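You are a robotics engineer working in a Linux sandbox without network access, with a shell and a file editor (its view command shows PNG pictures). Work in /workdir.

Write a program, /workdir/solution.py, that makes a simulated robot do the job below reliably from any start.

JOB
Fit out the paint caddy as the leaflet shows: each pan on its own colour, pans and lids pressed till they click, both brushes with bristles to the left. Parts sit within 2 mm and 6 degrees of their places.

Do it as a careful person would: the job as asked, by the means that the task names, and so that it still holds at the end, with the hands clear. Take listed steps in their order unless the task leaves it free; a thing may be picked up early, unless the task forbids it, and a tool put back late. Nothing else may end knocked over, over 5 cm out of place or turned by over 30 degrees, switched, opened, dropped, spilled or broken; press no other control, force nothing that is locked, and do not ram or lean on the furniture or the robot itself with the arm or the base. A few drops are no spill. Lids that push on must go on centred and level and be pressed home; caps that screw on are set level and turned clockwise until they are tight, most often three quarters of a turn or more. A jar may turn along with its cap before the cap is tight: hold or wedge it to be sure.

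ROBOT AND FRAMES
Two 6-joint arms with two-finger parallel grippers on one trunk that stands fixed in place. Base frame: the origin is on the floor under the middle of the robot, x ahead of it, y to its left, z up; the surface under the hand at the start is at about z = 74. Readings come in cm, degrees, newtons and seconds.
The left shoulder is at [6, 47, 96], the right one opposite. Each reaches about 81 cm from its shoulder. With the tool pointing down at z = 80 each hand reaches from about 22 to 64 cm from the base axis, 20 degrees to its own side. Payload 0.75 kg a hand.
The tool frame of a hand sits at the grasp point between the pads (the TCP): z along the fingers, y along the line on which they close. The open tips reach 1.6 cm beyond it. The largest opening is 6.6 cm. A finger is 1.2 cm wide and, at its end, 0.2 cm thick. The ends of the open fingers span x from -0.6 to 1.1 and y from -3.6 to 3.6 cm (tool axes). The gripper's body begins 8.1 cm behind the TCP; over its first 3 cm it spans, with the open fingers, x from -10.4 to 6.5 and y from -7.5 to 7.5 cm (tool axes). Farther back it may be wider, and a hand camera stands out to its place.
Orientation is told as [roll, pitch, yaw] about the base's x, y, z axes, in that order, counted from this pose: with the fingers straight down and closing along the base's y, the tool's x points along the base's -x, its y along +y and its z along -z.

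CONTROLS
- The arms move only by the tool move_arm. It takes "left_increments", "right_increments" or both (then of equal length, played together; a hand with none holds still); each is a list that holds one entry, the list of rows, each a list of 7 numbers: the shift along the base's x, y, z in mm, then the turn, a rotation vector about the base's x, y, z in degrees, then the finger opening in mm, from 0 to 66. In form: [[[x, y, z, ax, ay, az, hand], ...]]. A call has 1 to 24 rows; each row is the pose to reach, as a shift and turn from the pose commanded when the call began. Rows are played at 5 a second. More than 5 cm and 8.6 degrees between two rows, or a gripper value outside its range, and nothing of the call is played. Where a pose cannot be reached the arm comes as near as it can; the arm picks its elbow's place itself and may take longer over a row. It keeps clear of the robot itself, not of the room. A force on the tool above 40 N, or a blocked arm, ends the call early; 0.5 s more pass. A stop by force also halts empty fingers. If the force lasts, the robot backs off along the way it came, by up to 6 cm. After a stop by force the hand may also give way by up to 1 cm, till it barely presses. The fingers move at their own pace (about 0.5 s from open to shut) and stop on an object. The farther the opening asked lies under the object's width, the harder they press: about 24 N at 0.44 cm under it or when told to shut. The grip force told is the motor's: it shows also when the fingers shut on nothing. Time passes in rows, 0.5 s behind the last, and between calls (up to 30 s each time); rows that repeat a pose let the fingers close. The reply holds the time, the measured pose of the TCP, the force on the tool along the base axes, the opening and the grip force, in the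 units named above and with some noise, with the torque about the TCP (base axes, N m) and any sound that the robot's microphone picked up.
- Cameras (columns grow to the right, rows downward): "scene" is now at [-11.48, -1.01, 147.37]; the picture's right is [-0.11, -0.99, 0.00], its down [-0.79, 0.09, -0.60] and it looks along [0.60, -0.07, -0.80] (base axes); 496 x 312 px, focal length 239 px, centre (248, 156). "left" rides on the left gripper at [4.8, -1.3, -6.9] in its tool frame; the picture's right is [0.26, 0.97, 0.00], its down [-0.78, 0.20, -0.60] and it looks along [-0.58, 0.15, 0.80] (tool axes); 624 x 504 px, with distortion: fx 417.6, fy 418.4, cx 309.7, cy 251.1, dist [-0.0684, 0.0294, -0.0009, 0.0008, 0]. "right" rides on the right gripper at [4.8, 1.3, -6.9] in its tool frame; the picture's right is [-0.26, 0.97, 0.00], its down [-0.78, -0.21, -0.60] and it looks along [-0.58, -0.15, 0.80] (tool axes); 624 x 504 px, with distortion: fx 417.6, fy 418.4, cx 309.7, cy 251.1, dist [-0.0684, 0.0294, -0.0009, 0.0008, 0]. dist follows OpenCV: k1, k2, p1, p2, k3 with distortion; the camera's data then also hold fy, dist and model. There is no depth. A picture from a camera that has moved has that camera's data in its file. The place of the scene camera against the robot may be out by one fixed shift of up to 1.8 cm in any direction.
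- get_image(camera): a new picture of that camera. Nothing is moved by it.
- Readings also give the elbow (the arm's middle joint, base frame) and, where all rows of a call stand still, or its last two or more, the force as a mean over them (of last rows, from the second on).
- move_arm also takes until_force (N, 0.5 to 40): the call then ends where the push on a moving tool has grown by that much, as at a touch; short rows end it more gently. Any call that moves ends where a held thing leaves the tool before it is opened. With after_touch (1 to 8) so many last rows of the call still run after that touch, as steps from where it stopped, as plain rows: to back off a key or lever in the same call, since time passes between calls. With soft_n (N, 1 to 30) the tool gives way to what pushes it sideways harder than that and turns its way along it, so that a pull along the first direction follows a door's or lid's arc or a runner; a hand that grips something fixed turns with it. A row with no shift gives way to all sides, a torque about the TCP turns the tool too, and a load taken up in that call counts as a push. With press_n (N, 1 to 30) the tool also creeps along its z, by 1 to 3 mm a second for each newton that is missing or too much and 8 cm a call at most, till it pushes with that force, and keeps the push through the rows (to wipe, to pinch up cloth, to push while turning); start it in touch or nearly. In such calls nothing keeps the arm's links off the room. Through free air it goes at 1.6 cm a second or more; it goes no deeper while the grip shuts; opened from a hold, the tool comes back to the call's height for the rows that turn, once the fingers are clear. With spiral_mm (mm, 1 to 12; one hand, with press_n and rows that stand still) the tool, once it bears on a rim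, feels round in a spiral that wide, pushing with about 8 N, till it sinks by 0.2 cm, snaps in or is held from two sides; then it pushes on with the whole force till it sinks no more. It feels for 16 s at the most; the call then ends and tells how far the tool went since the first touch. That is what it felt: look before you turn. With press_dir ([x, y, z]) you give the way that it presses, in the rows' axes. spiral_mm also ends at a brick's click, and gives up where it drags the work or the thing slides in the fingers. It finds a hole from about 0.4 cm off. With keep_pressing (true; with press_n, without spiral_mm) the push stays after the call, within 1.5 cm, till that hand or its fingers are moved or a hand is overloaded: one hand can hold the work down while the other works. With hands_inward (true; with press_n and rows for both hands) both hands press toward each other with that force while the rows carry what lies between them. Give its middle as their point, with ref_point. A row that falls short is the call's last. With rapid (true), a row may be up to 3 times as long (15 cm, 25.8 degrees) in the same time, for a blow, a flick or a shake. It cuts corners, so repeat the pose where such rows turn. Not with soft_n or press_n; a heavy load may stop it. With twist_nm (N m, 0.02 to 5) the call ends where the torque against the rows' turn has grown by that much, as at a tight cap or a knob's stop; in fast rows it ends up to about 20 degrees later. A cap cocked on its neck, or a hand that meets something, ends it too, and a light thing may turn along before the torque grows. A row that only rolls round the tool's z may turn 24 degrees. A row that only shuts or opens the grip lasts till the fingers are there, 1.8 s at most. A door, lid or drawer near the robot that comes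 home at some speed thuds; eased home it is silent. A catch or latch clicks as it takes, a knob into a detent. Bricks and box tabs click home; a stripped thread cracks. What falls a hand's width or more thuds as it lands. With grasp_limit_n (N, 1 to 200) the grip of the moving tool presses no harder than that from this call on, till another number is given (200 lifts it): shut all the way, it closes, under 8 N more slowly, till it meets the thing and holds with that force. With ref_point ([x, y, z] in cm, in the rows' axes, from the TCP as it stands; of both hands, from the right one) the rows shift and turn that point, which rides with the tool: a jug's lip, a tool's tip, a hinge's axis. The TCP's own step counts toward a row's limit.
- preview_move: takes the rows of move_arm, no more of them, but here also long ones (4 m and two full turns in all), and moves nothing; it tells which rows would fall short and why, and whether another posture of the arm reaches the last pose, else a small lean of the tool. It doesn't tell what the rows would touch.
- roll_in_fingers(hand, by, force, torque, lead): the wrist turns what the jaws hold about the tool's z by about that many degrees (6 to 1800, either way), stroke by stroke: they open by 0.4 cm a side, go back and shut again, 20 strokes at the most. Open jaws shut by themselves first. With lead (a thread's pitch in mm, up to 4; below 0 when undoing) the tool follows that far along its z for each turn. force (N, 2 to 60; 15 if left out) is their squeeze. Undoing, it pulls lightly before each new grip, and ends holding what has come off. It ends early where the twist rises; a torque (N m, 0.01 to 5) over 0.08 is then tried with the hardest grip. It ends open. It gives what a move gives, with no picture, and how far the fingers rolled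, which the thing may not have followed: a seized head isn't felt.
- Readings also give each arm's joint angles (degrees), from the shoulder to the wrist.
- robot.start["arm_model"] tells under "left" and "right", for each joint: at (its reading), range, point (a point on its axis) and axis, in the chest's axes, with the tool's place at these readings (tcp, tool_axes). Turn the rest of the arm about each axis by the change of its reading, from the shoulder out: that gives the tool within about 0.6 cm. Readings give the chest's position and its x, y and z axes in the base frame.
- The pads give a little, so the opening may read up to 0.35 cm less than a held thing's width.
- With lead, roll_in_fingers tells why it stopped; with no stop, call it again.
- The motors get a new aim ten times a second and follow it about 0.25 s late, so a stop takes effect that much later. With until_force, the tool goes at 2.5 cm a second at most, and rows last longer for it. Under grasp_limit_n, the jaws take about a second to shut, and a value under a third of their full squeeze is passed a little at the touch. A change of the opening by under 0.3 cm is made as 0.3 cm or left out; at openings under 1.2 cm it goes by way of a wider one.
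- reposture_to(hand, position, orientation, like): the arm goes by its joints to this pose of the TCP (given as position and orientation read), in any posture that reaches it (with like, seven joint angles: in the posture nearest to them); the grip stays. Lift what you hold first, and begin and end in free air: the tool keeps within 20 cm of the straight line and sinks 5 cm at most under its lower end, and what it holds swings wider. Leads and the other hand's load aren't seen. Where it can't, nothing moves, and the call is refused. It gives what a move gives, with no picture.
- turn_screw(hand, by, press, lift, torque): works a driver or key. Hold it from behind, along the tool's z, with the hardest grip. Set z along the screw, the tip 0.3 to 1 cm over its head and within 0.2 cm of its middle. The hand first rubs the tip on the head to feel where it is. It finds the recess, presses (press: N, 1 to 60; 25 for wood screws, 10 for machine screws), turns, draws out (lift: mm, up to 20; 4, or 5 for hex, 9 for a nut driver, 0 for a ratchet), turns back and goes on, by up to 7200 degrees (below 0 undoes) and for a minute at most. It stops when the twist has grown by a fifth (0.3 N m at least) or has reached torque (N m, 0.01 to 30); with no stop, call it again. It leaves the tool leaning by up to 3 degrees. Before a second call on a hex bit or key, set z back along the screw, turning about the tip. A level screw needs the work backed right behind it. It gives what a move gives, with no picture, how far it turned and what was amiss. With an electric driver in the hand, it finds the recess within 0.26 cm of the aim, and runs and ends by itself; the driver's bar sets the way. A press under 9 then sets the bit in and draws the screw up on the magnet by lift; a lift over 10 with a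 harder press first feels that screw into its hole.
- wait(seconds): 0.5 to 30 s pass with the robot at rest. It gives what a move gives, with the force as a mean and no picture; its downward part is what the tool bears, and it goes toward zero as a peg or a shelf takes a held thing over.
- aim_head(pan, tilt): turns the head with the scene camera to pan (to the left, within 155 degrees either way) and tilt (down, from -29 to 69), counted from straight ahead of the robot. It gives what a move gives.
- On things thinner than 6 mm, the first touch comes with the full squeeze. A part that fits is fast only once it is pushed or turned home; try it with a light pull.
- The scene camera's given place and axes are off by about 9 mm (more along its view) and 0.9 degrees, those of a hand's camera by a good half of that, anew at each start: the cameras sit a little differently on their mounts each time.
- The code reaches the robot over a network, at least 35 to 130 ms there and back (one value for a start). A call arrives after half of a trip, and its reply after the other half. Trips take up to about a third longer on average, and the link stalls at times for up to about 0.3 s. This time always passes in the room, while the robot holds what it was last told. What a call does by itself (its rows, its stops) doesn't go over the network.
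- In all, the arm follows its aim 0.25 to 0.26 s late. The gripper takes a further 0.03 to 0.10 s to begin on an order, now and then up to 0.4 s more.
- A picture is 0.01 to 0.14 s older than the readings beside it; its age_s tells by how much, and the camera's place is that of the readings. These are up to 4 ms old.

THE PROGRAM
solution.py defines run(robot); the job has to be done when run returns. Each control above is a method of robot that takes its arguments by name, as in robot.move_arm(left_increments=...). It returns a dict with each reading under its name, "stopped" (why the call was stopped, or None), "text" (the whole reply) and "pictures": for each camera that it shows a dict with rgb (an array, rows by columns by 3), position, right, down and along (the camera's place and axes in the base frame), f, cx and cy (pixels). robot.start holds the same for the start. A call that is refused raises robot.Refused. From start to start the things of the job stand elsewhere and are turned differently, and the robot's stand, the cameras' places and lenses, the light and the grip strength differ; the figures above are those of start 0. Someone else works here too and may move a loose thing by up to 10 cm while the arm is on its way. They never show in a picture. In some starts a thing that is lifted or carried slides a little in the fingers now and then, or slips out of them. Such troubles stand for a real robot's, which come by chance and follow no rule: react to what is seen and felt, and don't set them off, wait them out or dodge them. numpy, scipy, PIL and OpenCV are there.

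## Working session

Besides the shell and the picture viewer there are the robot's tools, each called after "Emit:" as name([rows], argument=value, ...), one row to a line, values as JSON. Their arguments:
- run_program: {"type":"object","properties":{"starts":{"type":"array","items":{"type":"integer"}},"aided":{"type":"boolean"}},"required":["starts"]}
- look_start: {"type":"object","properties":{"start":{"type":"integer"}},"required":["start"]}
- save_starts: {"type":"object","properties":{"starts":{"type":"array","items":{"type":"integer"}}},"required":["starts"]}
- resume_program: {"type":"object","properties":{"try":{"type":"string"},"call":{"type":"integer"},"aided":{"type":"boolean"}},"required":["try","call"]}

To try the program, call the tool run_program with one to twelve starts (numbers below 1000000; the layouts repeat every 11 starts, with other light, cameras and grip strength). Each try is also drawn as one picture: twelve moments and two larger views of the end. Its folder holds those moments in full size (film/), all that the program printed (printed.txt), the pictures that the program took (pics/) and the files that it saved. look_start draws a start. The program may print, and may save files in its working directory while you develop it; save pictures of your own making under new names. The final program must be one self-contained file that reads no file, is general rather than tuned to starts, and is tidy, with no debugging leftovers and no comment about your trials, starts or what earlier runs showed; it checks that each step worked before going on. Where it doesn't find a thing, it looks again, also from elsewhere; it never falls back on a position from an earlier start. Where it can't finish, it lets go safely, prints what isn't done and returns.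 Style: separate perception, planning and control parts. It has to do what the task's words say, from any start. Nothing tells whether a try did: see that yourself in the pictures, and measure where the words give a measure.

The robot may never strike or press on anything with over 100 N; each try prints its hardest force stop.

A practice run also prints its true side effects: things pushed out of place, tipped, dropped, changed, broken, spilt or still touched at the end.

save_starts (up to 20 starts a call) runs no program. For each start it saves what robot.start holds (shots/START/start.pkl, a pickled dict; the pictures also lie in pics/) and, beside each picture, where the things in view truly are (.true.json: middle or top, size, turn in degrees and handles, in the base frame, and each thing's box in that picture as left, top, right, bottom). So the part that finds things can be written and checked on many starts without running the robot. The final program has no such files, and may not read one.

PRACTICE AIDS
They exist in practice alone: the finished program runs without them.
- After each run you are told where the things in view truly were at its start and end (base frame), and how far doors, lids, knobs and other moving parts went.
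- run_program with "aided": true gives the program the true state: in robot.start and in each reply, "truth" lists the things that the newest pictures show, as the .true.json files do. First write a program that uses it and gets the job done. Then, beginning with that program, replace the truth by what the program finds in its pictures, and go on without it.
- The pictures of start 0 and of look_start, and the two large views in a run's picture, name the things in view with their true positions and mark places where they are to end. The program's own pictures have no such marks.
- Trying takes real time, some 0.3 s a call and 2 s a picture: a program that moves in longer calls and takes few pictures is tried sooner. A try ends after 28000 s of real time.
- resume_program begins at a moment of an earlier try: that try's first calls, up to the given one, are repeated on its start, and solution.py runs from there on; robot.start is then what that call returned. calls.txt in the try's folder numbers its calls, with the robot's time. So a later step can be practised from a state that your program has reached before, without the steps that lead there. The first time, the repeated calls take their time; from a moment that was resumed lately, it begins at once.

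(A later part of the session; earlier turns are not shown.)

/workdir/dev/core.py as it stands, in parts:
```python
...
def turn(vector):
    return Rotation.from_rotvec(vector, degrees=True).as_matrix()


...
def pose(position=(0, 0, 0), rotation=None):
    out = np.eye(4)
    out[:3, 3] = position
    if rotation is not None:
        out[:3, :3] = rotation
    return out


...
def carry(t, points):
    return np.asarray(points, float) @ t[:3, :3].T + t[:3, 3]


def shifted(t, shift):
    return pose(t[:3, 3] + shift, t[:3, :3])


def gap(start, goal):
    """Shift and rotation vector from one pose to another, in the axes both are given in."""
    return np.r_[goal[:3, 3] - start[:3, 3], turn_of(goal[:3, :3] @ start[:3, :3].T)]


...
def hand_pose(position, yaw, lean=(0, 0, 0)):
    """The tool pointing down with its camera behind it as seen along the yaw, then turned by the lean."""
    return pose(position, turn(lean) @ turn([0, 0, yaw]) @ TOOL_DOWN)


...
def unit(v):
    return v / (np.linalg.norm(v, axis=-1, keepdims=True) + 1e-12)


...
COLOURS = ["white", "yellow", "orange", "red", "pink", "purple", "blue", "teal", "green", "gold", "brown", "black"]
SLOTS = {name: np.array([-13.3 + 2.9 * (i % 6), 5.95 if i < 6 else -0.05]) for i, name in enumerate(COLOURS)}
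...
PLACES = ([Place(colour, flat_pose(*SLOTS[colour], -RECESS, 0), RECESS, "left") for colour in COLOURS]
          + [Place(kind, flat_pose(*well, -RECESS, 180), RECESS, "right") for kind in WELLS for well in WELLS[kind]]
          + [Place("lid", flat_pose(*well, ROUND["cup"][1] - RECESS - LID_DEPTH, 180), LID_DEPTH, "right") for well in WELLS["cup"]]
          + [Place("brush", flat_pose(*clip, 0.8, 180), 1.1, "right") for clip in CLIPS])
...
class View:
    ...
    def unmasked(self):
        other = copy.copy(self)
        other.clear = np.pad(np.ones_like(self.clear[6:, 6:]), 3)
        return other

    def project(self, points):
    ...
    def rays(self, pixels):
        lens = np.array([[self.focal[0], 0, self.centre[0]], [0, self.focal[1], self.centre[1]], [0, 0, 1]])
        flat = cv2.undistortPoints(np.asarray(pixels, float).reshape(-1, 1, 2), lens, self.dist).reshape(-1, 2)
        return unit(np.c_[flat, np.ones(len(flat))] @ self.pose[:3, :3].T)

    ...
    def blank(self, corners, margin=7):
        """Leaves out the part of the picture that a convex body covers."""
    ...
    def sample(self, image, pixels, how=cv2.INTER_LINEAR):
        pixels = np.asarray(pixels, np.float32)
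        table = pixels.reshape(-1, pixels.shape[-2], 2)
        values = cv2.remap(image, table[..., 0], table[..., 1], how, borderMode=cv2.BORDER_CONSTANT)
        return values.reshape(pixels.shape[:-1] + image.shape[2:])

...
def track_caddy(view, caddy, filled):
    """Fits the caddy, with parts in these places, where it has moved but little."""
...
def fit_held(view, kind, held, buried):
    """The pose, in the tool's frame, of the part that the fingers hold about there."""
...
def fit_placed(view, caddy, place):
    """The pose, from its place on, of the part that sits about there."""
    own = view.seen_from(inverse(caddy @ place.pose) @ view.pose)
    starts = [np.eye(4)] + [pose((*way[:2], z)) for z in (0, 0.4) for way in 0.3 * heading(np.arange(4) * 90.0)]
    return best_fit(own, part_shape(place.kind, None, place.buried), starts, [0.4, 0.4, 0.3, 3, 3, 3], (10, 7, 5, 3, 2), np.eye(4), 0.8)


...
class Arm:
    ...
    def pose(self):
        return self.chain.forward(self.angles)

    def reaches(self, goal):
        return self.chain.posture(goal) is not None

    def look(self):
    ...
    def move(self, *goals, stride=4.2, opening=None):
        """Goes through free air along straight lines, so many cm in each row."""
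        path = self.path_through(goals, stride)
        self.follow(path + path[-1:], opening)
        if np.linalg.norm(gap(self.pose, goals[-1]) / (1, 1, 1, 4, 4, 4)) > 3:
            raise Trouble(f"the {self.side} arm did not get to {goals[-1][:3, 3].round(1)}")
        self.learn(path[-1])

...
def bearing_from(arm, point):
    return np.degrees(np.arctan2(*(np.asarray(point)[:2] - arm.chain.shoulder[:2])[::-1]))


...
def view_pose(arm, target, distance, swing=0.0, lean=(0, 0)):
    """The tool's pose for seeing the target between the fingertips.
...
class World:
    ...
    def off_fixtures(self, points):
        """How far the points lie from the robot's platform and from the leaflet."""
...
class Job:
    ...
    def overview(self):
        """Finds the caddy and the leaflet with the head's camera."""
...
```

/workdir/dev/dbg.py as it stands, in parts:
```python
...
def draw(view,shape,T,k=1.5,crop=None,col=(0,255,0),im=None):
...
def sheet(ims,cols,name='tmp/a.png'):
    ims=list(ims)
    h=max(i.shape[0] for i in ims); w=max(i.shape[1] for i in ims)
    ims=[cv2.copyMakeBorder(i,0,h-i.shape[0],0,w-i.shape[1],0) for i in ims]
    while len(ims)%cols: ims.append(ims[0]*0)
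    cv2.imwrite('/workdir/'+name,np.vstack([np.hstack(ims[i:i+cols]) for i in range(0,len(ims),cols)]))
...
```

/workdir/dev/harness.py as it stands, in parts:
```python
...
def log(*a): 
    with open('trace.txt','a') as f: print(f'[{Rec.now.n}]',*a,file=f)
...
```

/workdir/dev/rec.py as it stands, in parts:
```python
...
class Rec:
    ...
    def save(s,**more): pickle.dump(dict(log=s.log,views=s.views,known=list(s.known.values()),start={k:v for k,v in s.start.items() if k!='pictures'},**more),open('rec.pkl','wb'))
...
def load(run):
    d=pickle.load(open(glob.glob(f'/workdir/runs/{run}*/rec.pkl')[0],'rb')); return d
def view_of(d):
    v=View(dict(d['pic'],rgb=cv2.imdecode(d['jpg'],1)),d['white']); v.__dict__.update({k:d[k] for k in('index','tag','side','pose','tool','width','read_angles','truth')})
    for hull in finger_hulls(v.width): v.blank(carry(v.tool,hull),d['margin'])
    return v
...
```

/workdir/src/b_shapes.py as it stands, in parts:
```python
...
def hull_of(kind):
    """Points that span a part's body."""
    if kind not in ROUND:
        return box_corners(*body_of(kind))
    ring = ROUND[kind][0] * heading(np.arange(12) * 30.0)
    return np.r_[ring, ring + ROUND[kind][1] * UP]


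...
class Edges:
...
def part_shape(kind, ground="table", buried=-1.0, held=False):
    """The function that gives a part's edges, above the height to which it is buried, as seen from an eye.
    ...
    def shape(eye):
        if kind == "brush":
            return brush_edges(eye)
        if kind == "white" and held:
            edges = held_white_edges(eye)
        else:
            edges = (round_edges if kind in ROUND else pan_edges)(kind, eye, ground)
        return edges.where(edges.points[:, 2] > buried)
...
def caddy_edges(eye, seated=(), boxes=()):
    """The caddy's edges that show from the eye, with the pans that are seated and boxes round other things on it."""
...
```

```bash
cd /workdir && sed -n '/CHECKPOINT done15/,$p' runs/022_start0/trace.txt | grep -v CHECKP | cut -c1-200 | head -60; for s in 1 5 7 9; do sed -n '/CHECKPOINT done15/,$p' runs/022_start$s/trace.txt | grep -E "press|snap" | cut -c1-110 ; echo; done
```

```text
[214] inspect [ 30. -33.] -> ['lid(29.6,-32.7) s0.92 d22']
[214] close_look lid(29.6,-32.7) s1.00 d41 -> lid(29.6,-32.7) s0.92 d22
[220] take TROUBLE the fingers did not close on the lid
[224] inspect [ 30. -33.] -> []
[224] close_look lid(29.6,-32.7) s0.92 d22 -> None
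[226] close_look lid(57.0,-34.0) s0.86 d24 -> lid(56.9,-34.0) s0.98 d18
[229] take lid w4.56 lean 0 skew 0 off [-0.08  0.    0.07]
[231] watch caddy (33.84,2.22,75.75,-93.7) s0.97 n258 held [0.27 0.01 1.99] [-0.3  0.4  0. ] s0.94 rel [ 0.13 -0.02  1.88  0.31  5.62  0.16] T[]
[234]    TEXT None ['heard: snap']
[234] press 9.0 True F[3.6, 4.6, 8.4] rel [ 0.03  0.07 -0.31 -0.03  0.02  0.22]
[234] enter lid [1. 0.] True sunk 1.26
[237] watch caddy (33.84,2.28,75.71,-93.7) s0.92 n409
[237] sits lid True [ 0.02  0.05  0.13 -0.22 -0.37  0.  ] s1.00 T[] [([33.6, 2.4], -93.0)]
[253] survey right 12 parts; off []
[257] inspect [ 29. -25.] -> ['lid(29.3,-24.4) s0.86 d22']
[257] close_look lid(29.4,-24.6) s0.82 d46 -> lid(29.3,-24.4) s0.86 d22
[261] take lid w4.6 lean 0 skew 0 off [-0.03  0.   -0.03]
[263] watch caddy (33.84,2.30,75.74,-93.7) s0.96 n281 held [0.19 0.01 2.01] [-0.  -0.5 -0. ] s0.98 rel [ 0.26 -0.06  1.42  0.2   4.11 -0.17] T[]
[269]    TEXT None ['heard: snap']
[269] press 9.0 True F[5.5, 6.2, 3.0] rel [-0.04  0.02 -0.42  0.11  0.2   0.17]
[269] enter lid [1. 0.] True sunk 1.37
[272] watch caddy (33.87,1.93,76.09,-93.7) s0.90 n455
[272] sits lid False [ 0.33  0.04 -0.34 -0.45 -0.36 -0.  ] s1.00 T[] [([33.6, 2.4], -93.0)]
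[272] FAILED lid the lid does not sit in its place
[274] close_look brush(70.3,-24.4) s0.93 d49 -> brush(70.3,-24.4) s0.79 d17
[277] take brush w1.01 lean 31 skew 0.0 off [-0.06  0.    0.05]
[279] watch caddy (33.79,2.24,75.74,-93.7) s0.94 n171 rel [-0.28  0.19  1.34  0.13  0.42  0.18] T[(78.3, 91)]
[282] press 5.0 False F[-1.0, -3.1, 3.9] rel [-0.01 -0.   -0.28  0.    0.03 -0.19]
[283] watch caddy (33.85,2.26,75.71,-93.7) s0.86 n79 rel [-0.03  0.05 -1.37 -0.11  0.14 -0.21] T[(76.1, 90)]
[283] enter brush [0. 0.] True sunk 1.37
[286] watch caddy (33.80,2.26,75.74,-93.7) s0.97 n326
[286] sits brush True [-0.07 -0.05  0.16 -0.    1.06 -0.41] s0.88 T[([29.3, 8.0, 76.9], [76.1, 77.7], 90, 177.0)] [([33.6, 2.4], -93.0)]
[288] close_look brush(74.7,-24.2) s0.90 d20 -> brush(74.7,-24.2) s0.86 d17
[293] take brush w1.05 lean 45 skew 0.0 off [ 0.02  0.   -0.02]
[296] watch caddy (33.77,2.25,75.73,-93.8) s0.94 n91 rel [-0.43  0.27  0.84  0.73  0.53  0.43] T[(78.0, 90)]
[302] press 5.0 False F[-3.1, -5.8, 7.7] rel [-0.13  0.04 -0.15  0.11  0.27 -0.21]
[303] watch caddy (33.80,2.25,75.72,-93.9) s0.93 n50 rel [-0.14  0.08 -1.24  0.19  0.32 -0.12] T[(76.1, 90), (76.1, 90)]
[303] enter brush [0. 0.] True sunk 1.24
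[306] watch caddy (33.80,2.25,75.73,-93.7) s0.98 n258
[306] sits brush True [-0.14  0.02 -0.   -0.    0.38 -0.48] s0.80 T[([29.3, 8.0, 76.9], [76.1, 77.7], 90, 177.0), ([26.2, 8.0, 76.9], [76.1, 77.7], 90, 176.0)] [([33.6, 2.4], -93.0)]
[233]    TEXT None ['heard: snap']
[233] press 9.0 True F[7.2, 9.9, 11.2] rel [ 0.06 -0.04  0.19 -0.04 -0.2   0.26]
[250]    TEXT None ['heard: snap']
[250] press 9.0 True F[4.3, 4.5, 11.3] rel [-0.02 -0.11  0.13 -0.04 -0.19 -0.15]
[268] press 5.0 False F[-3.8, -9.0, 7.4] rel [-0.12 -0.01  0.09  0.14  0.27 -0.23]
[286] press 5.0 False F[-3.1, -9.1, 10.6] rel [-0.11  0.01  0.16  0.2   0.35 -0.14]

[294]    TEXT None ['heard: snap']
[294] press 9.0 True F[1.0, 1.7, 2.9] rel [-0.11  0.05 -0.44  0.29  0.34  0.15]
[310]    TEXT None ['heard: snap']
[310] press 9.0 True F[2.1, 2.1, 6.6] rel [-0.06 -0.05 -0.18  0.06 -0.11 -0.03]
[324] press 5.0 False F[1.5, 3.5, 6.2] rel [ 0.03  0.02 -0.24  0.08  0.02 -0.15]
[341] press 5.0 False F[-3.9, -11.7, 7.3] rel [-0.02 -0.06  0.1   0.06 -0.02  0.06]

[299]    TEXT None ['heard: snap']
[299] press 9.0 True F[-3.8, -3.1, 4.7] rel [-0.09 -0.07 -0.24 -0.16  0.08  0.22]
[313]    TEXT None ['heard: snap']
[313] press 9.0 True F[-4.0, -5.1, 5.6] rel [ 0.01 -0.07 -0.09  0.16 -0.11 -0.25]
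[327] press 5.0 False F[2.7, 2.3, 8.3] rel [ 0.01 -0.11 -0.07  0.1   0.19  0.12]
[344] press 5.0 False F[-5.6, -12.8, 7.2] rel [ 0.01 -0.03  0.15  0.03 -0.12 -0.09]

[268]    TEXT None ['heard: snap']
[268] press 9.0 True F[-0.8, 1.4, 9.2] rel [ 0.07 -0.01  0.14  0.19  0.09  0.03]
[281]    TEXT None ['heard: snap']
[281] press 9.0 True F[-3.9, -4.4, 8.1] rel [ 0.07  0.04 -0.   -0.08 -0.11  0.09]
[297] press 5.0 False F[-1.2, -3.7, 10.0] rel [-0.12 -0.03  0.23  0.2   0.19  0.07]
[299] press 9.0 False F[2.1, 2.4, 9.2] rel [-0.06 -0.    0.07  0.07  0.01  0.03]
[314] press 5.0 False F[-1.5, -3.8, 9.3] rel [ 0.01 -0.03  0.19  0.04  0.14 -0.12]
```

```bash
cd /workdir && cat > tmp/w6.py <<'E'
import sys; sys.path.insert(0,'dev')
from rec import *; from dbg import *
ims=[]
for run,ck,i in (('022_start5','held13',246),('022_start9','held13',219),('022_start9','held19',315),('022_start0','held17',272)):
    d=load(run); n,job=pickle.load(open(f'runs/{run}/ck_{ck}.pkl','rb')); w=job.world; h=job.hands['right']
    vw=view_of([v for v in d['views'] if v['index']==i][0]); filled=list(w.filled); pl=PLACES[int(ck[4:])]
    if i!=272:
        f=fit_held(vw,h.kind,h.held,-1); vw.blank(carry(vw.tool@f.pose,hull_of(h.kind))); sh,T=part_shape(h.kind,None,-1,True),vw.tool@f.pose
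    else: filled+=[pl]
    c=track_caddy(vw,w.caddy,filled); print(run,c.share,c.count,gap(w.caddy,c.pose))
    if i==272: f=fit_placed(vw,c.pose,pl); sh,T=part_shape('lid',None),c.pose@pl.pose@f.pose
    im=draw(vw,lambda e:caddy_edges(e,[p.kind for p in filled if p.kind in COLOURS],[p.box for p in filled if p.kind not in COLOURS]),c.pose,k=1.2)
    ims.append(draw(vw.unmasked(),sh,T,k=1.2,im=im,col=(255,0,255)))
sheet(ims,2)
E
python tmp/w6.py
```

```text
022_start5 0.8333333333333334 15 [ 0.01  0.13  0.04 -0.01  0.01  0.02]
022_start9 0.95 19 [-0.01  0.11  0.02  0.   -0.07 -0.02]
022_start9 0.8076923076923077 21 [ 0.   -0.   -0.03  0.06 -0.14 -0.35]
022_start0 0.8917322834645669 453 [ 0.04 -0.34  0.37 -0.64 -0.08 -0.05]
```

View /workdir/tmp/a.png

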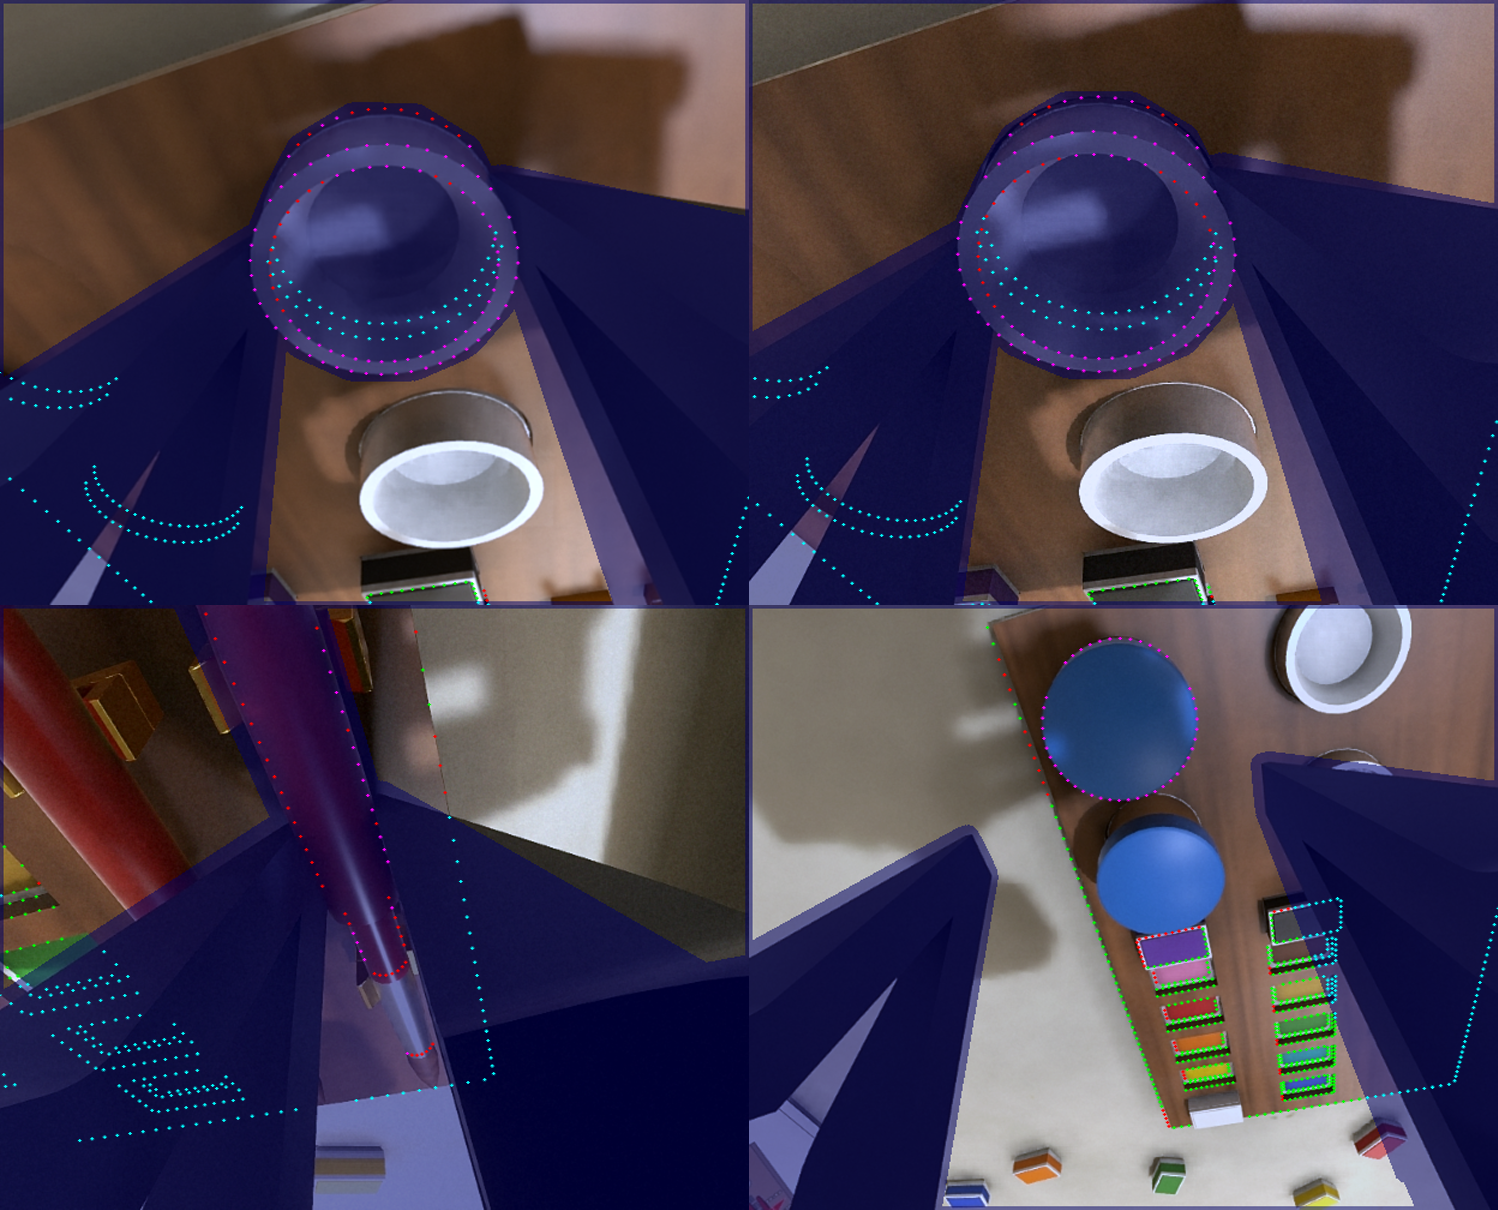

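```bash
cd /workdir && ls runs/022_start7 runs/022_start7/film | head -40; cat > tmp/w7.py <<'E'
import sys; sys.path.insert(0,'dev')
from rec import *; from dbg import *
ims=[]
for run,i in (('022_start7',348),('022_start1',290)):
    d=load(run); vw=view_of([v for v in d['views'] if v['index']==i][0])
    ims.append(cv2.resize(np.clip(vw.rgb*1.3,0,255).astype(np.uint8)[:,:,::-1],None,fx=1.4,fy=1.4,interpolation=cv2.INTER_CUBIC))
sheet(ims,2)
E
python tmp/w7.py
```

```text
runs/022_start7:
calls.txt
ck_done0.pkl
ck_done11.pkl
ck_done12.pkl
ck_done13.pkl
ck_done14.pkl
ck_done15.pkl
ck_done16.pkl
ck_done17.pkl
ck_done18.pkl
ck_done19.pkl
ck_done5.pkl
ck_held0.pkl
ck_held11.pkl
ck_held12.pkl
ck_held13.pkl
ck_held14.pkl
ck_held15.pkl
ck_held16.pkl
ck_held17.pkl
ck_held18.pkl
ck_held19.pkl
ck_held5.pkl
ck_home.pkl
film
film.png
pics
printed.txt
rec.pkl
solution.py
trace.txt

runs/022_start7/film:
00_0s.png
01_19s.png
02_54s.png
03_84s.png
04_112s.png
05_145s.png
```

View /workdir/tmp/a.png

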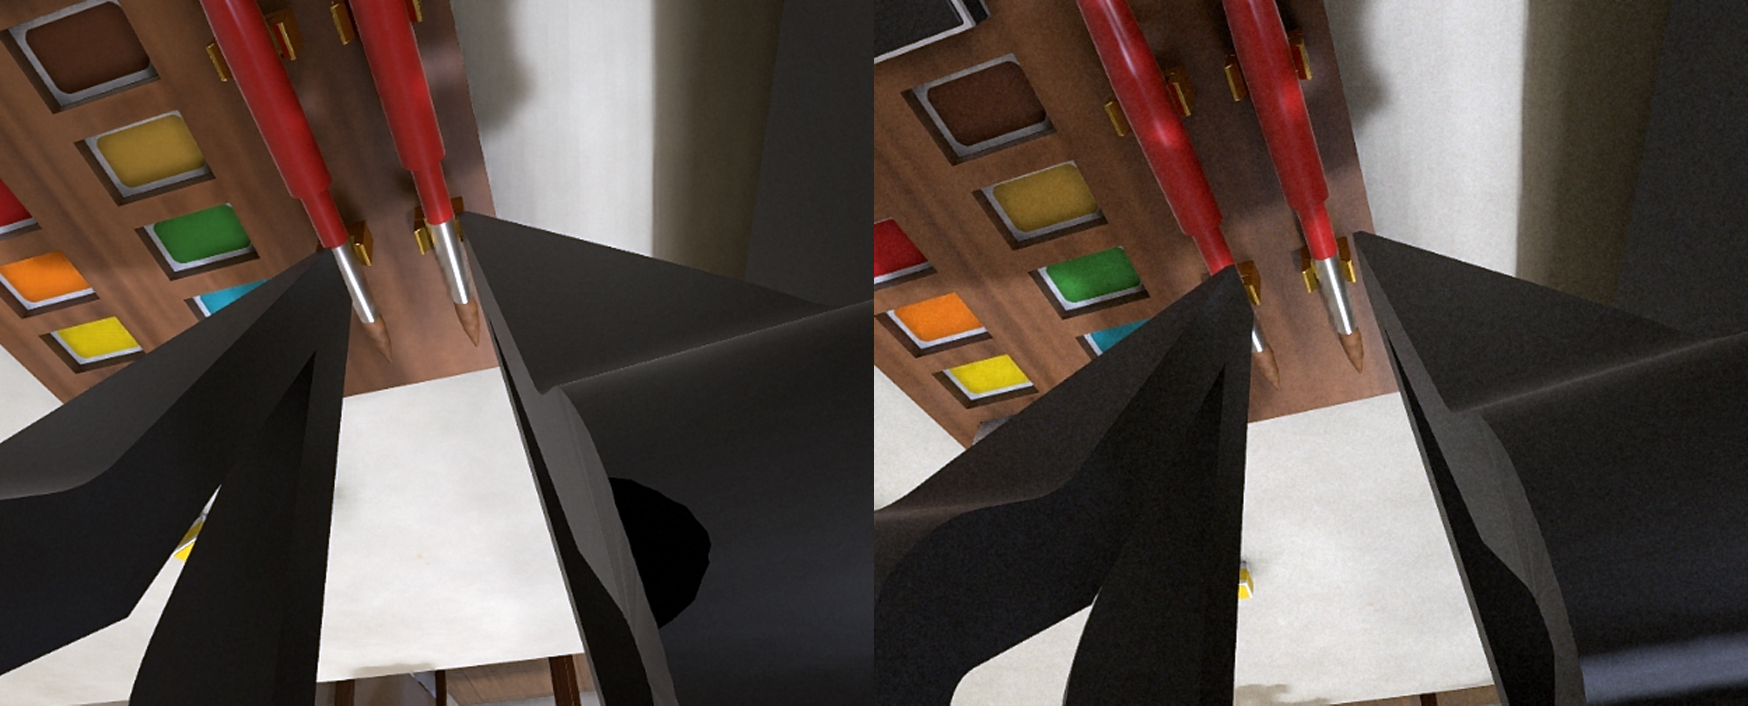

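```bash
cd /workdir && ls runs | tr '\n' ' '; ls tmp | tr '\n' ' '; python - <<'E'
import glob,json,cv2,numpy as np
best=[]
for f in glob.glob('/workdir/runs/00[1-6]*/pics/*.png'):
    if 'scene' in f: continue
    im=cv2.imread(f); b,g,r=[im[...,k].astype(int) for k in range(3)]
    best.append((((b>150)&(b>=r-5)).mean(),f))
print(sorted(best)[-12:])
E
```

```text
002_start1 003_start0 004_start0 005_start0 006_start0 008_start9 009_start9 010_start9 011_start9 012_start9 013_start9 014_start9 015_start9 016_start9 017_start12 017_start13 017_start14 018_start13 018_start15 018_start16 018_start17 018_start18 018_start19 018_start20 018_start21 018_start22 018_start23 018_start25 019_start0 019_start7 020_start0 020_start7 021_start0 021_start5 021_start7 022_start0 022_start1 022_start5 022_start7 022_start9 a.png an1.py an10.py an11.py an12.py an13.py an14.py an15.py an16.py an17.py an18.py an19.py an2.py an20.py an21.py an22.py an3.py an4.py an5.py an6.py an7.py an8.py an9.py b.png c_008_start9_left.pkl c_008_start9_right.pkl c_009_start9_left.pkl calib.pkl calib.py clipviews.pkl cols.npy id.npz leaf.py m0.png m1.png mont.py poses9.pkl rows.pkl s_008_start9_left.pkl s_008_start9_right.pkl s_009_start9_left.pkl t.py w1.py w2.py w3.py w4.py w5.py w6.py w7.py world13.pkl world15.pkl world16.pkl world17.pkl world18.pkl world19.pkl world20.pkl world21.pkl world22.pkl world23.pkl world25.pkl [(np.float64(0.0006836334961334962), '/workdir/runs/003_start0/pics/000_right.png'), (np.float64(0.0006836334961334962), '/workdir/runs/004_start0/pics/000_right.png'), (np.float64(0.0006836334961334962), '/workdir/runs/005_start0/pics/000_right.png'), (np.float64(0.0006836334961334962), '/workdir/runs/006_start0/pics/000_right.png'), (np.float64(0.0014117826617826618), '/workdir/runs/005_start0/pics/023_right.png'),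 (np.float64(0.001993666056166056), '/workdir/runs/005_start0/pics/027_right.png'), (np.float64(0.002235322547822548), '/workdir/runs/005_start0/pics/018_right.png'), (np.float64(0.004286223036223036), '/workdir/runs/003_start0/pics/037_right.png'), (np.float64(0.00505252849002849), '/workdir/runs/005_start0/pics/030_right.png'), (np.float64(0.005151098901098901), '/workdir/runs/002_start1/pics/000_left.png'), (np.float64(0.006209935897435897), '/workdir/runs/003_start0/pics/034_right.png'), (np.float64(0.006537444037444037), '/workdir/runs/002_start1/pics/000_right.png')]
```

```bash
cd /workdir && cat tmp/leaf.py | head -20; ls runs/003_start0/pics runs/005_start0/pics | tr '\n' ' '; python - <<'E'
import glob,json,cv2,numpy as np,sys
sys.path.insert(0,'dev')
from dbg import sheet
fs=sorted(glob.glob('/workdir/runs/003_start0/pics/*.png'))+sorted(glob.glob('/workdir/runs/005_start0/pics/*.png'))
ims=[]
for f in fs:
    if 'scene' in f: continue
    im=cv2.resize(cv2.imread(f),(208,168)); cv2.putText(im,f[14:17]+f[-14:-4],(2,12),0,.45,(0,255,0)); ims.append(im)
sheet(ims[:42],7)
E
```

```text
import sys; sys.path.insert(0,'dev')
from rec import *
from dbg import sheet
ims=[]
for s in [22,23,13,25,15,16,17,18,19,20,21]:
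    f=sorted(glob.glob(f'runs/018_start{s}/pics/*scene.png'))[-1]
    p=json.load(open(f[:-3]+'json')); p['rgb']=cv2.imread(f)[:,:,::-1]
    v=View(p,table_colour(p['rgb']))
    t=np.log(v.smooth+15)-tone('table'); m=((t[...,2]-t[...,0]>0.04)&(t[...,2]>0.05)).astype(np.uint8)
    m=cv2.morphologyEx(m,cv2.MORPH_CLOSE,np.ones((3,3)))
    n,l,st,_=cv2.connectedComponentsWithStats(m); k=1+st[1:,4].argmax()
    h=cv2.convexHull(np.argwhere(l==k)[:,::-1].astype(np.int32))[:,0].astype(float)
    q=np.array([h[(h@d).argmax()] for d in ((-1,1),(1,1),(1,-1),(-1,-1))])
    foot=v.on_level(q[:2],74); mid=foot.mean(0); w=np.linalg.norm(foot[0]-foot[1]); yaw=np.degrees(np.arctan2(*(foot[0]-foot[1])[1::-1]))-90
    def miss(x):
        T=flat_pose(x[0],x[1],74,x[2]); W,H,a=x[3],x[4],np.radians(x[5])
        return (v.project(carry(T,[(0,W/2,0),(0,-W/2,0),(H*np.sin(a),-W/2,H*np.cos(a)),(H*np.sin(a),W/2,H*np.cos(a))]))-q).ravel()
    r=least_squares(miss,[*mid[:2],yaw,w,30,15]); print(s%11,r.x,np.abs(r.fun).max(), np.median(v.smooth[l==k],axis=0))
    im=p['rgb'][:,:,::-1].copy(); im[l==k]=(0,255,0); ims.append(im[:200,100:400])
sheet(ims,4)
runs/003_start0/pics: 000_left.json 000_left.png 000_right.json 000_right.png 000_scene.json 000_scene.png 003_scene.json 003_scene.png 005_left.json 005_left.png 007_left.json 007_left.png 010_left.json 010_left.png 012_left.json 012_left.png 014_left.json 014_left.png 018_left.json 018_left.png 020_left.json 020_left.png 022_left.json 022_left.png 025_left.json 025_left.png 028_left.json 028_left.png 032_right.json 032_right.png 034_right.json 034_right.png 037_right.json 037_right.png  runs/005_start0/pics: 000_left.json 000_left.png 000_right.json 000_right.png 000_scene.json 000_scene.png 014_right.json 014_right.png 016_right.json 016_right.png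 018_right.json 018_right.png 020_right.json 020_right.png 023_right.json 023_right.png 025_right.json 025_right.png 027_right.json 027_right.png 030_right.json 030_right.png 
```

View /workdir/tmp/a.png

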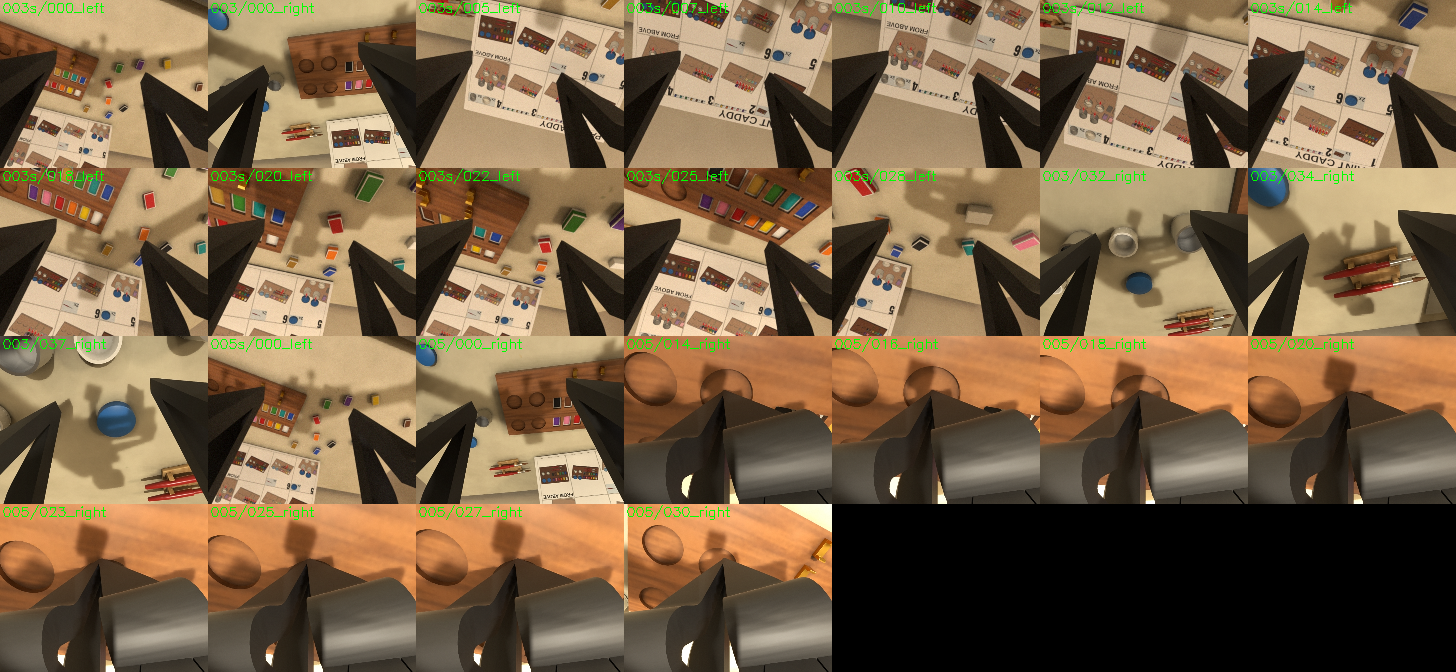

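```bash
cd /workdir && cp solution.py dev/driver_parts.py && cat > solution.py <<'E'
import sys; sys.path.insert(0,'/workdir/dev')
from harness import *
def run(robot):
    robot=Rec(robot); job=robot.job=Job(robot); w=job.world
    try:
        job.overview(); arm=job.hands['right'].arm
        sheet=w.leaflet@pose(rotation=turn([0,30,0]))
        for y,z,d in((-15.5,7.5,22),(-15.5,8,17),(-15.5,7.5,15),(-5,7.5,17)):
            target=carry(sheet,(0,y,z))
            for lean in(40,35,30,25,20,15):
                tool=view_pose(arm,target,d,-bearing_from(arm,target),(0,0)); tool=hand_pose((0,0,0),0,(0,-lean,0)); eye=arm.mount[:3,3]
                tool=shifted(tool,target-carry(tool,eye+d*unit(BETWEEN_TIPS+(1,0,0)-eye)))
                if arm.reaches(tool) and w.off_fixtures(carry(tool,OPEN_HAND)).min()>1.5 and tool[2,3]>81: break
            else: log('no',y,z,d); continue
            arm.move(shifted(tool,(-4,0,5)),tool); arm.look(); log(y,z,d,lean,tool[:3,3])
        arm.move(shifted(arm.pose,(-8,0,8)))
    except Exception: log(traceback.format_exc())
    finally: robot.save()
E
```

```text
(no output)
```

Emit:
run_program(starts=[1])

```text
start 1: the program ran to its end; ended at 18 s after 11 calls; force stops 0; side effects: none; picture: runs/023_start1/film.png
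truly, at the start (base frame, cm): paint caddy middle [47.5, -4.2, 75.6], turned -82.0 degrees; steel water cup middle [65.2, -5.4, 75.8], turned 20.0 degrees; china mixing dish middle [51.0, -45.1, 74.9], turned 88.0 degrees; pocket brush middle [66.8, -31.8, 76.0], turned -158.0 degrees; steel water cup middle [40.8, -45.3, 75.8], turned -96.0 degrees; china mixing dish middle [63.2, -48.4, 74.9], turned -156.0 degrees; pocket brush middle [70.9, -30.0, 76.0], turned -158.0 degrees; white paint pan middle [52.7, 41.8, 74.8], turned -75.0 degrees; yellow paint pan middle [36.9, 32.4, 74.8], turned 85.0 degrees; orange paint pan middle [59.8, 28.2, 74.8], turned -119.0 degrees; red paint pan middle [58.0, 19.5, 74.8], turned -74.0 degrees; pink paint pan middle [60.2, 34.7, 74.8], turned -60.0 degrees; purple paint pan middle [33.5, 16.8, 74.8], turned 35.0 degrees; blue paint pan middle [46.5, 28.0, 74.8], turned 141.0 degrees; teal paint pan middle [68.2, 25.9, 74.8], turned 145.0 degrees; green paint pan middle [52.4, 23.2, 74.8], turned -156.0 degrees
truly, at the end (base frame, cm): paint caddy middle [47.5, -4.2, 75.6], turned -82.0 degrees; steel water cup middle [65.2, -5.4, 75.8], turned 20.0 degrees; china mixing dish middle [51.0, -45.1, 74.9], turned 88.0 degrees; pocket brush middle [66.8, -31.8, 76.0], turned -158.0 degrees; steel water cup middle [40.8, -45.3, 75.8], turned -96.0 degrees; china mixing dish middle [63.2, -48.4, 74.9], turned -156.0 degrees; pocket brush middle [70.9, -30.0, 76.0], turned -158.0 degrees; white paint pan middle [52.7, 41.8, 74.8], turned -75.0 degrees; yellow paint pan middle [36.9, 32.4, 74.8], turned 85.0 degrees; orange paint pan middle [59.8, 28.2, 74.8], turned -119.0 degrees; red paint pan middle [58.0, 19.5, 74.8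], turned -74.0 degrees; pink paint pan middle [60.2, 34.7, 74.8], turned -60.0 degrees; purple paint pan middle [33.5, 16.8, 74.8], turned 35.0 degrees; blue paint pan middle [46.5, 28.0, 74.8], turned 141.0 degrees; teal paint pan middle [68.2, 25.9, 74.8], turned 145.0 degrees; green paint pan middle [52.4, 23.2, 74.8], turned -156.0 degrees
```

```bash
cd /workdir && cat runs/023_start1/trace.txt; python - <<'E'
import glob,cv2,sys
sys.path.insert(0,'dev')
from dbg import sheet
fs=[f for f in sorted(glob.glob('/workdir/runs/023_start1/pics/*right.png')) if '000_' not in f]; print(fs)
sheet([cv2.resize(cv2.imread(f)[::-1,::-1],None,fx=1.3,fy=1.3,interpolation=cv2.INTER_CUBIC) for f in fs],2)
E
```

```text
[6] -15.5 7.5 22 40 [ 61.91 -14.1   88.61]
[8] -15.5 8 17 40 [ 66.53 -14.75  86.69]
[10] -15.5 7.5 15 40 [ 68.02 -15.02  85.31]
[10] no -5 7.5 17
['/workdir/runs/023_start1/pics/007_right.png', '/workdir/runs/023_start1/pics/010_right.png', '/workdir/runs/023_start1/pics/012_right.png']
```

View /workdir/tmp/a.png

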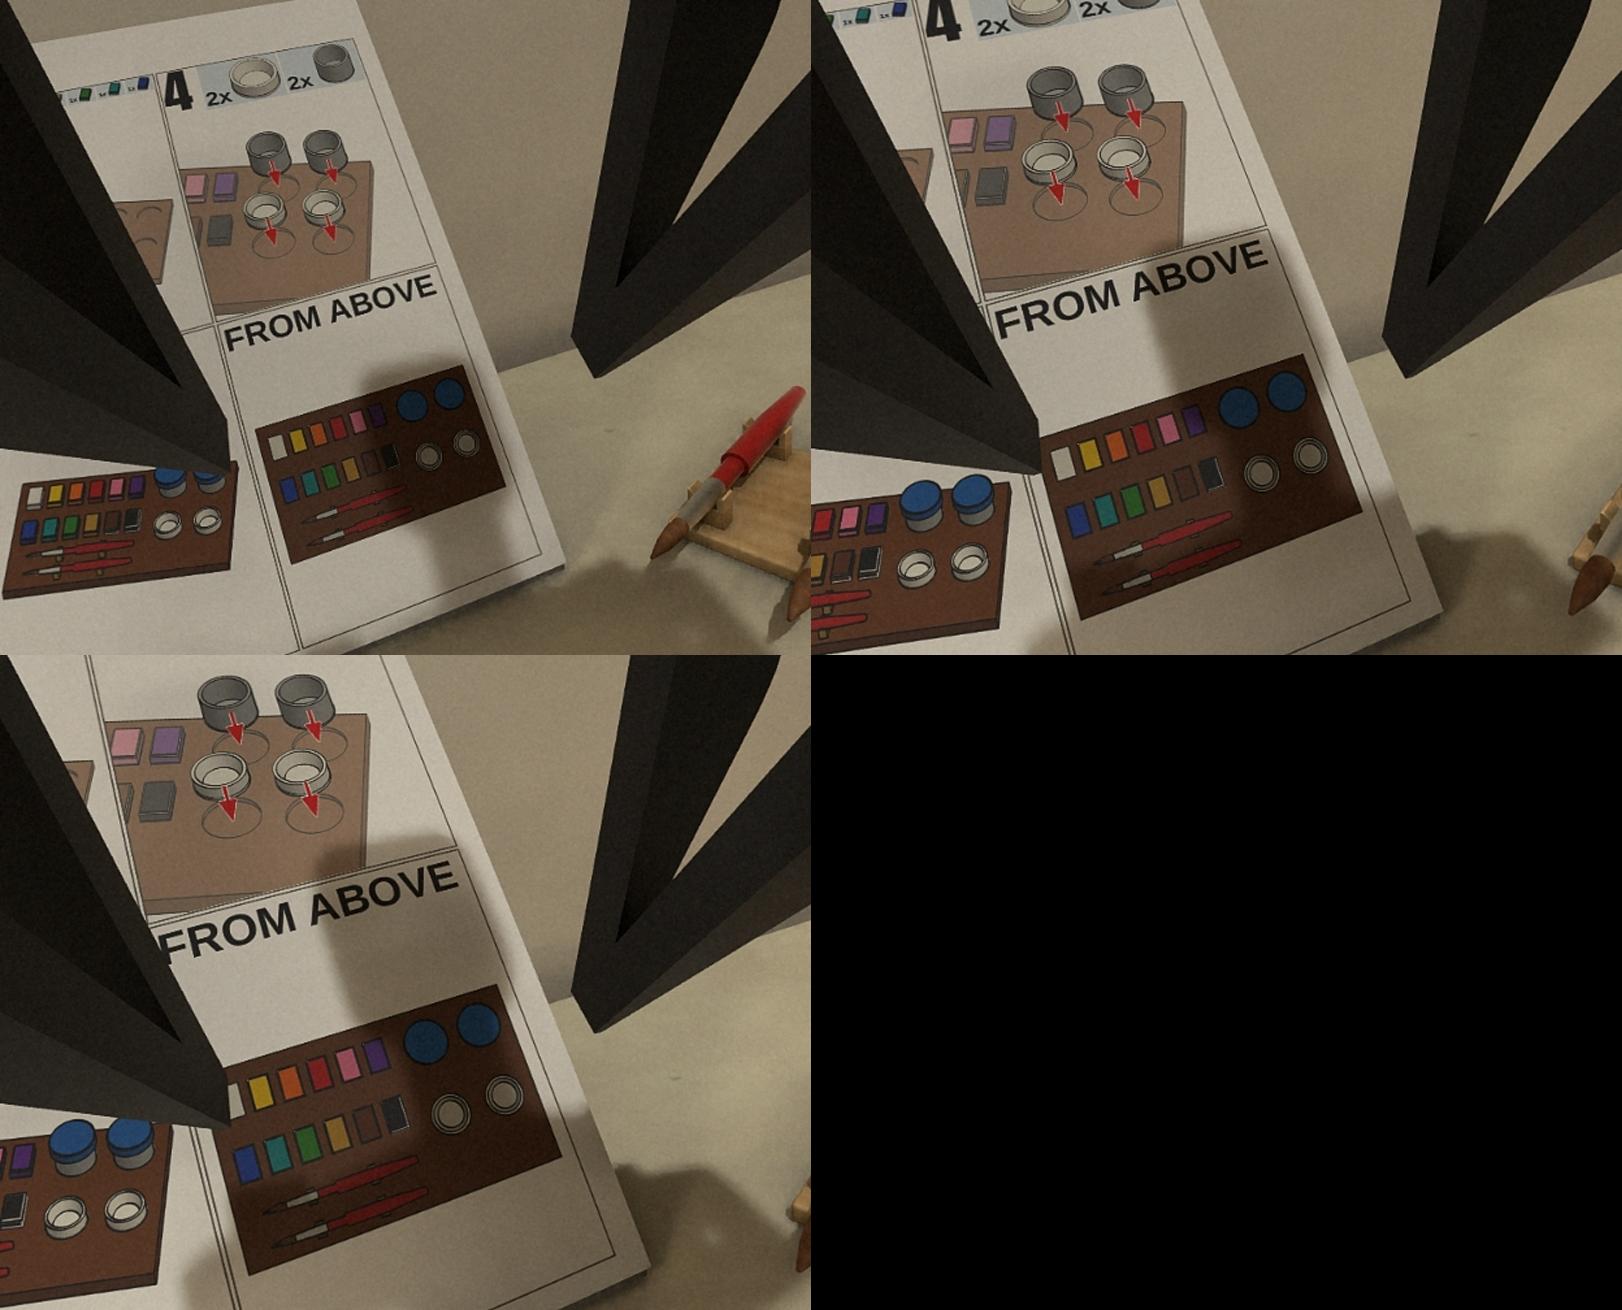

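```bash
cd /workdir && cat > tmp/w8.py <<'E'
import sys; sys.path.insert(0,'dev')
from rec import *; from dbg import *
d=load('023_start1'); ims=[]
for v,c in zip(d['views'][1:3],([(1039-811,437),(1303-811,354),(1362-811,513),(1081-811,620)],[(217,1069-655),(497,985-655),(563,1157-655),(249,1275-655)])):
    vw=view_of(v); px=np.array([(624-(x+.5)/1.3-.5,504-(y+.5)/1.3-.5) for x,y in c])
    def flat(p): r=vw.rays(p)@vw.pose[:3,:3]; return r[:,:2]/r[:,2:]
    B=np.array([(-15.6,9.25),(15.6,9.25),(15.6,-9.25),(-15.6,-9.25)])
    H=cv2.findHomography(B,flat(px))[0]
    def topx(P): q=np.concatenate([P,np.ones(P.shape[:-1]+(1,))],-1)@H.T; q=q/q[...,2:]; return vw.project(vw.eye+10*q@vw.pose[:3,:3].T)
    k=50; xs=np.arange(-17,17,1/k); ys=np.arange(2.5,-10,-1/k)
    im=vw.sample(vw.rgb,topx(np.stack(np.meshgrid(xs,ys),-1)),cv2.INTER_CUBIC); im=(np.clip(im/110,0,1)**.8*255).astype(np.uint8)[:,:,::-1].copy()
    def tick(x,y0,y1,col): cv2.line(im,(int((x+17)*k),int((2.5-y0)*k)),(int((x+17)*k),int((2.5-y1)*k)),col,1)
    for b in(-7.5,0.6,2.45,5.5,7.5): 
        for y in(-3.4,-5.5,-8.4): tick(-5.45-b,y,y-.6,(0,255,0))
    for x in(-8.75,-2.15): tick(x,-5.8,-6.5,(0,255,255))
    for n in COLOURS[6:]:
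        for s in(-1,1): tick(SLOTS[n][0]+s,-1.9,-2.6,(255,255,0))
    for s in(-1,1): tick(15.6*s,-1,-2,(255,255,0))
    ims.append(im)
sheet(ims,1)
E
python tmp/w8.py
```

```text
(no output)
```

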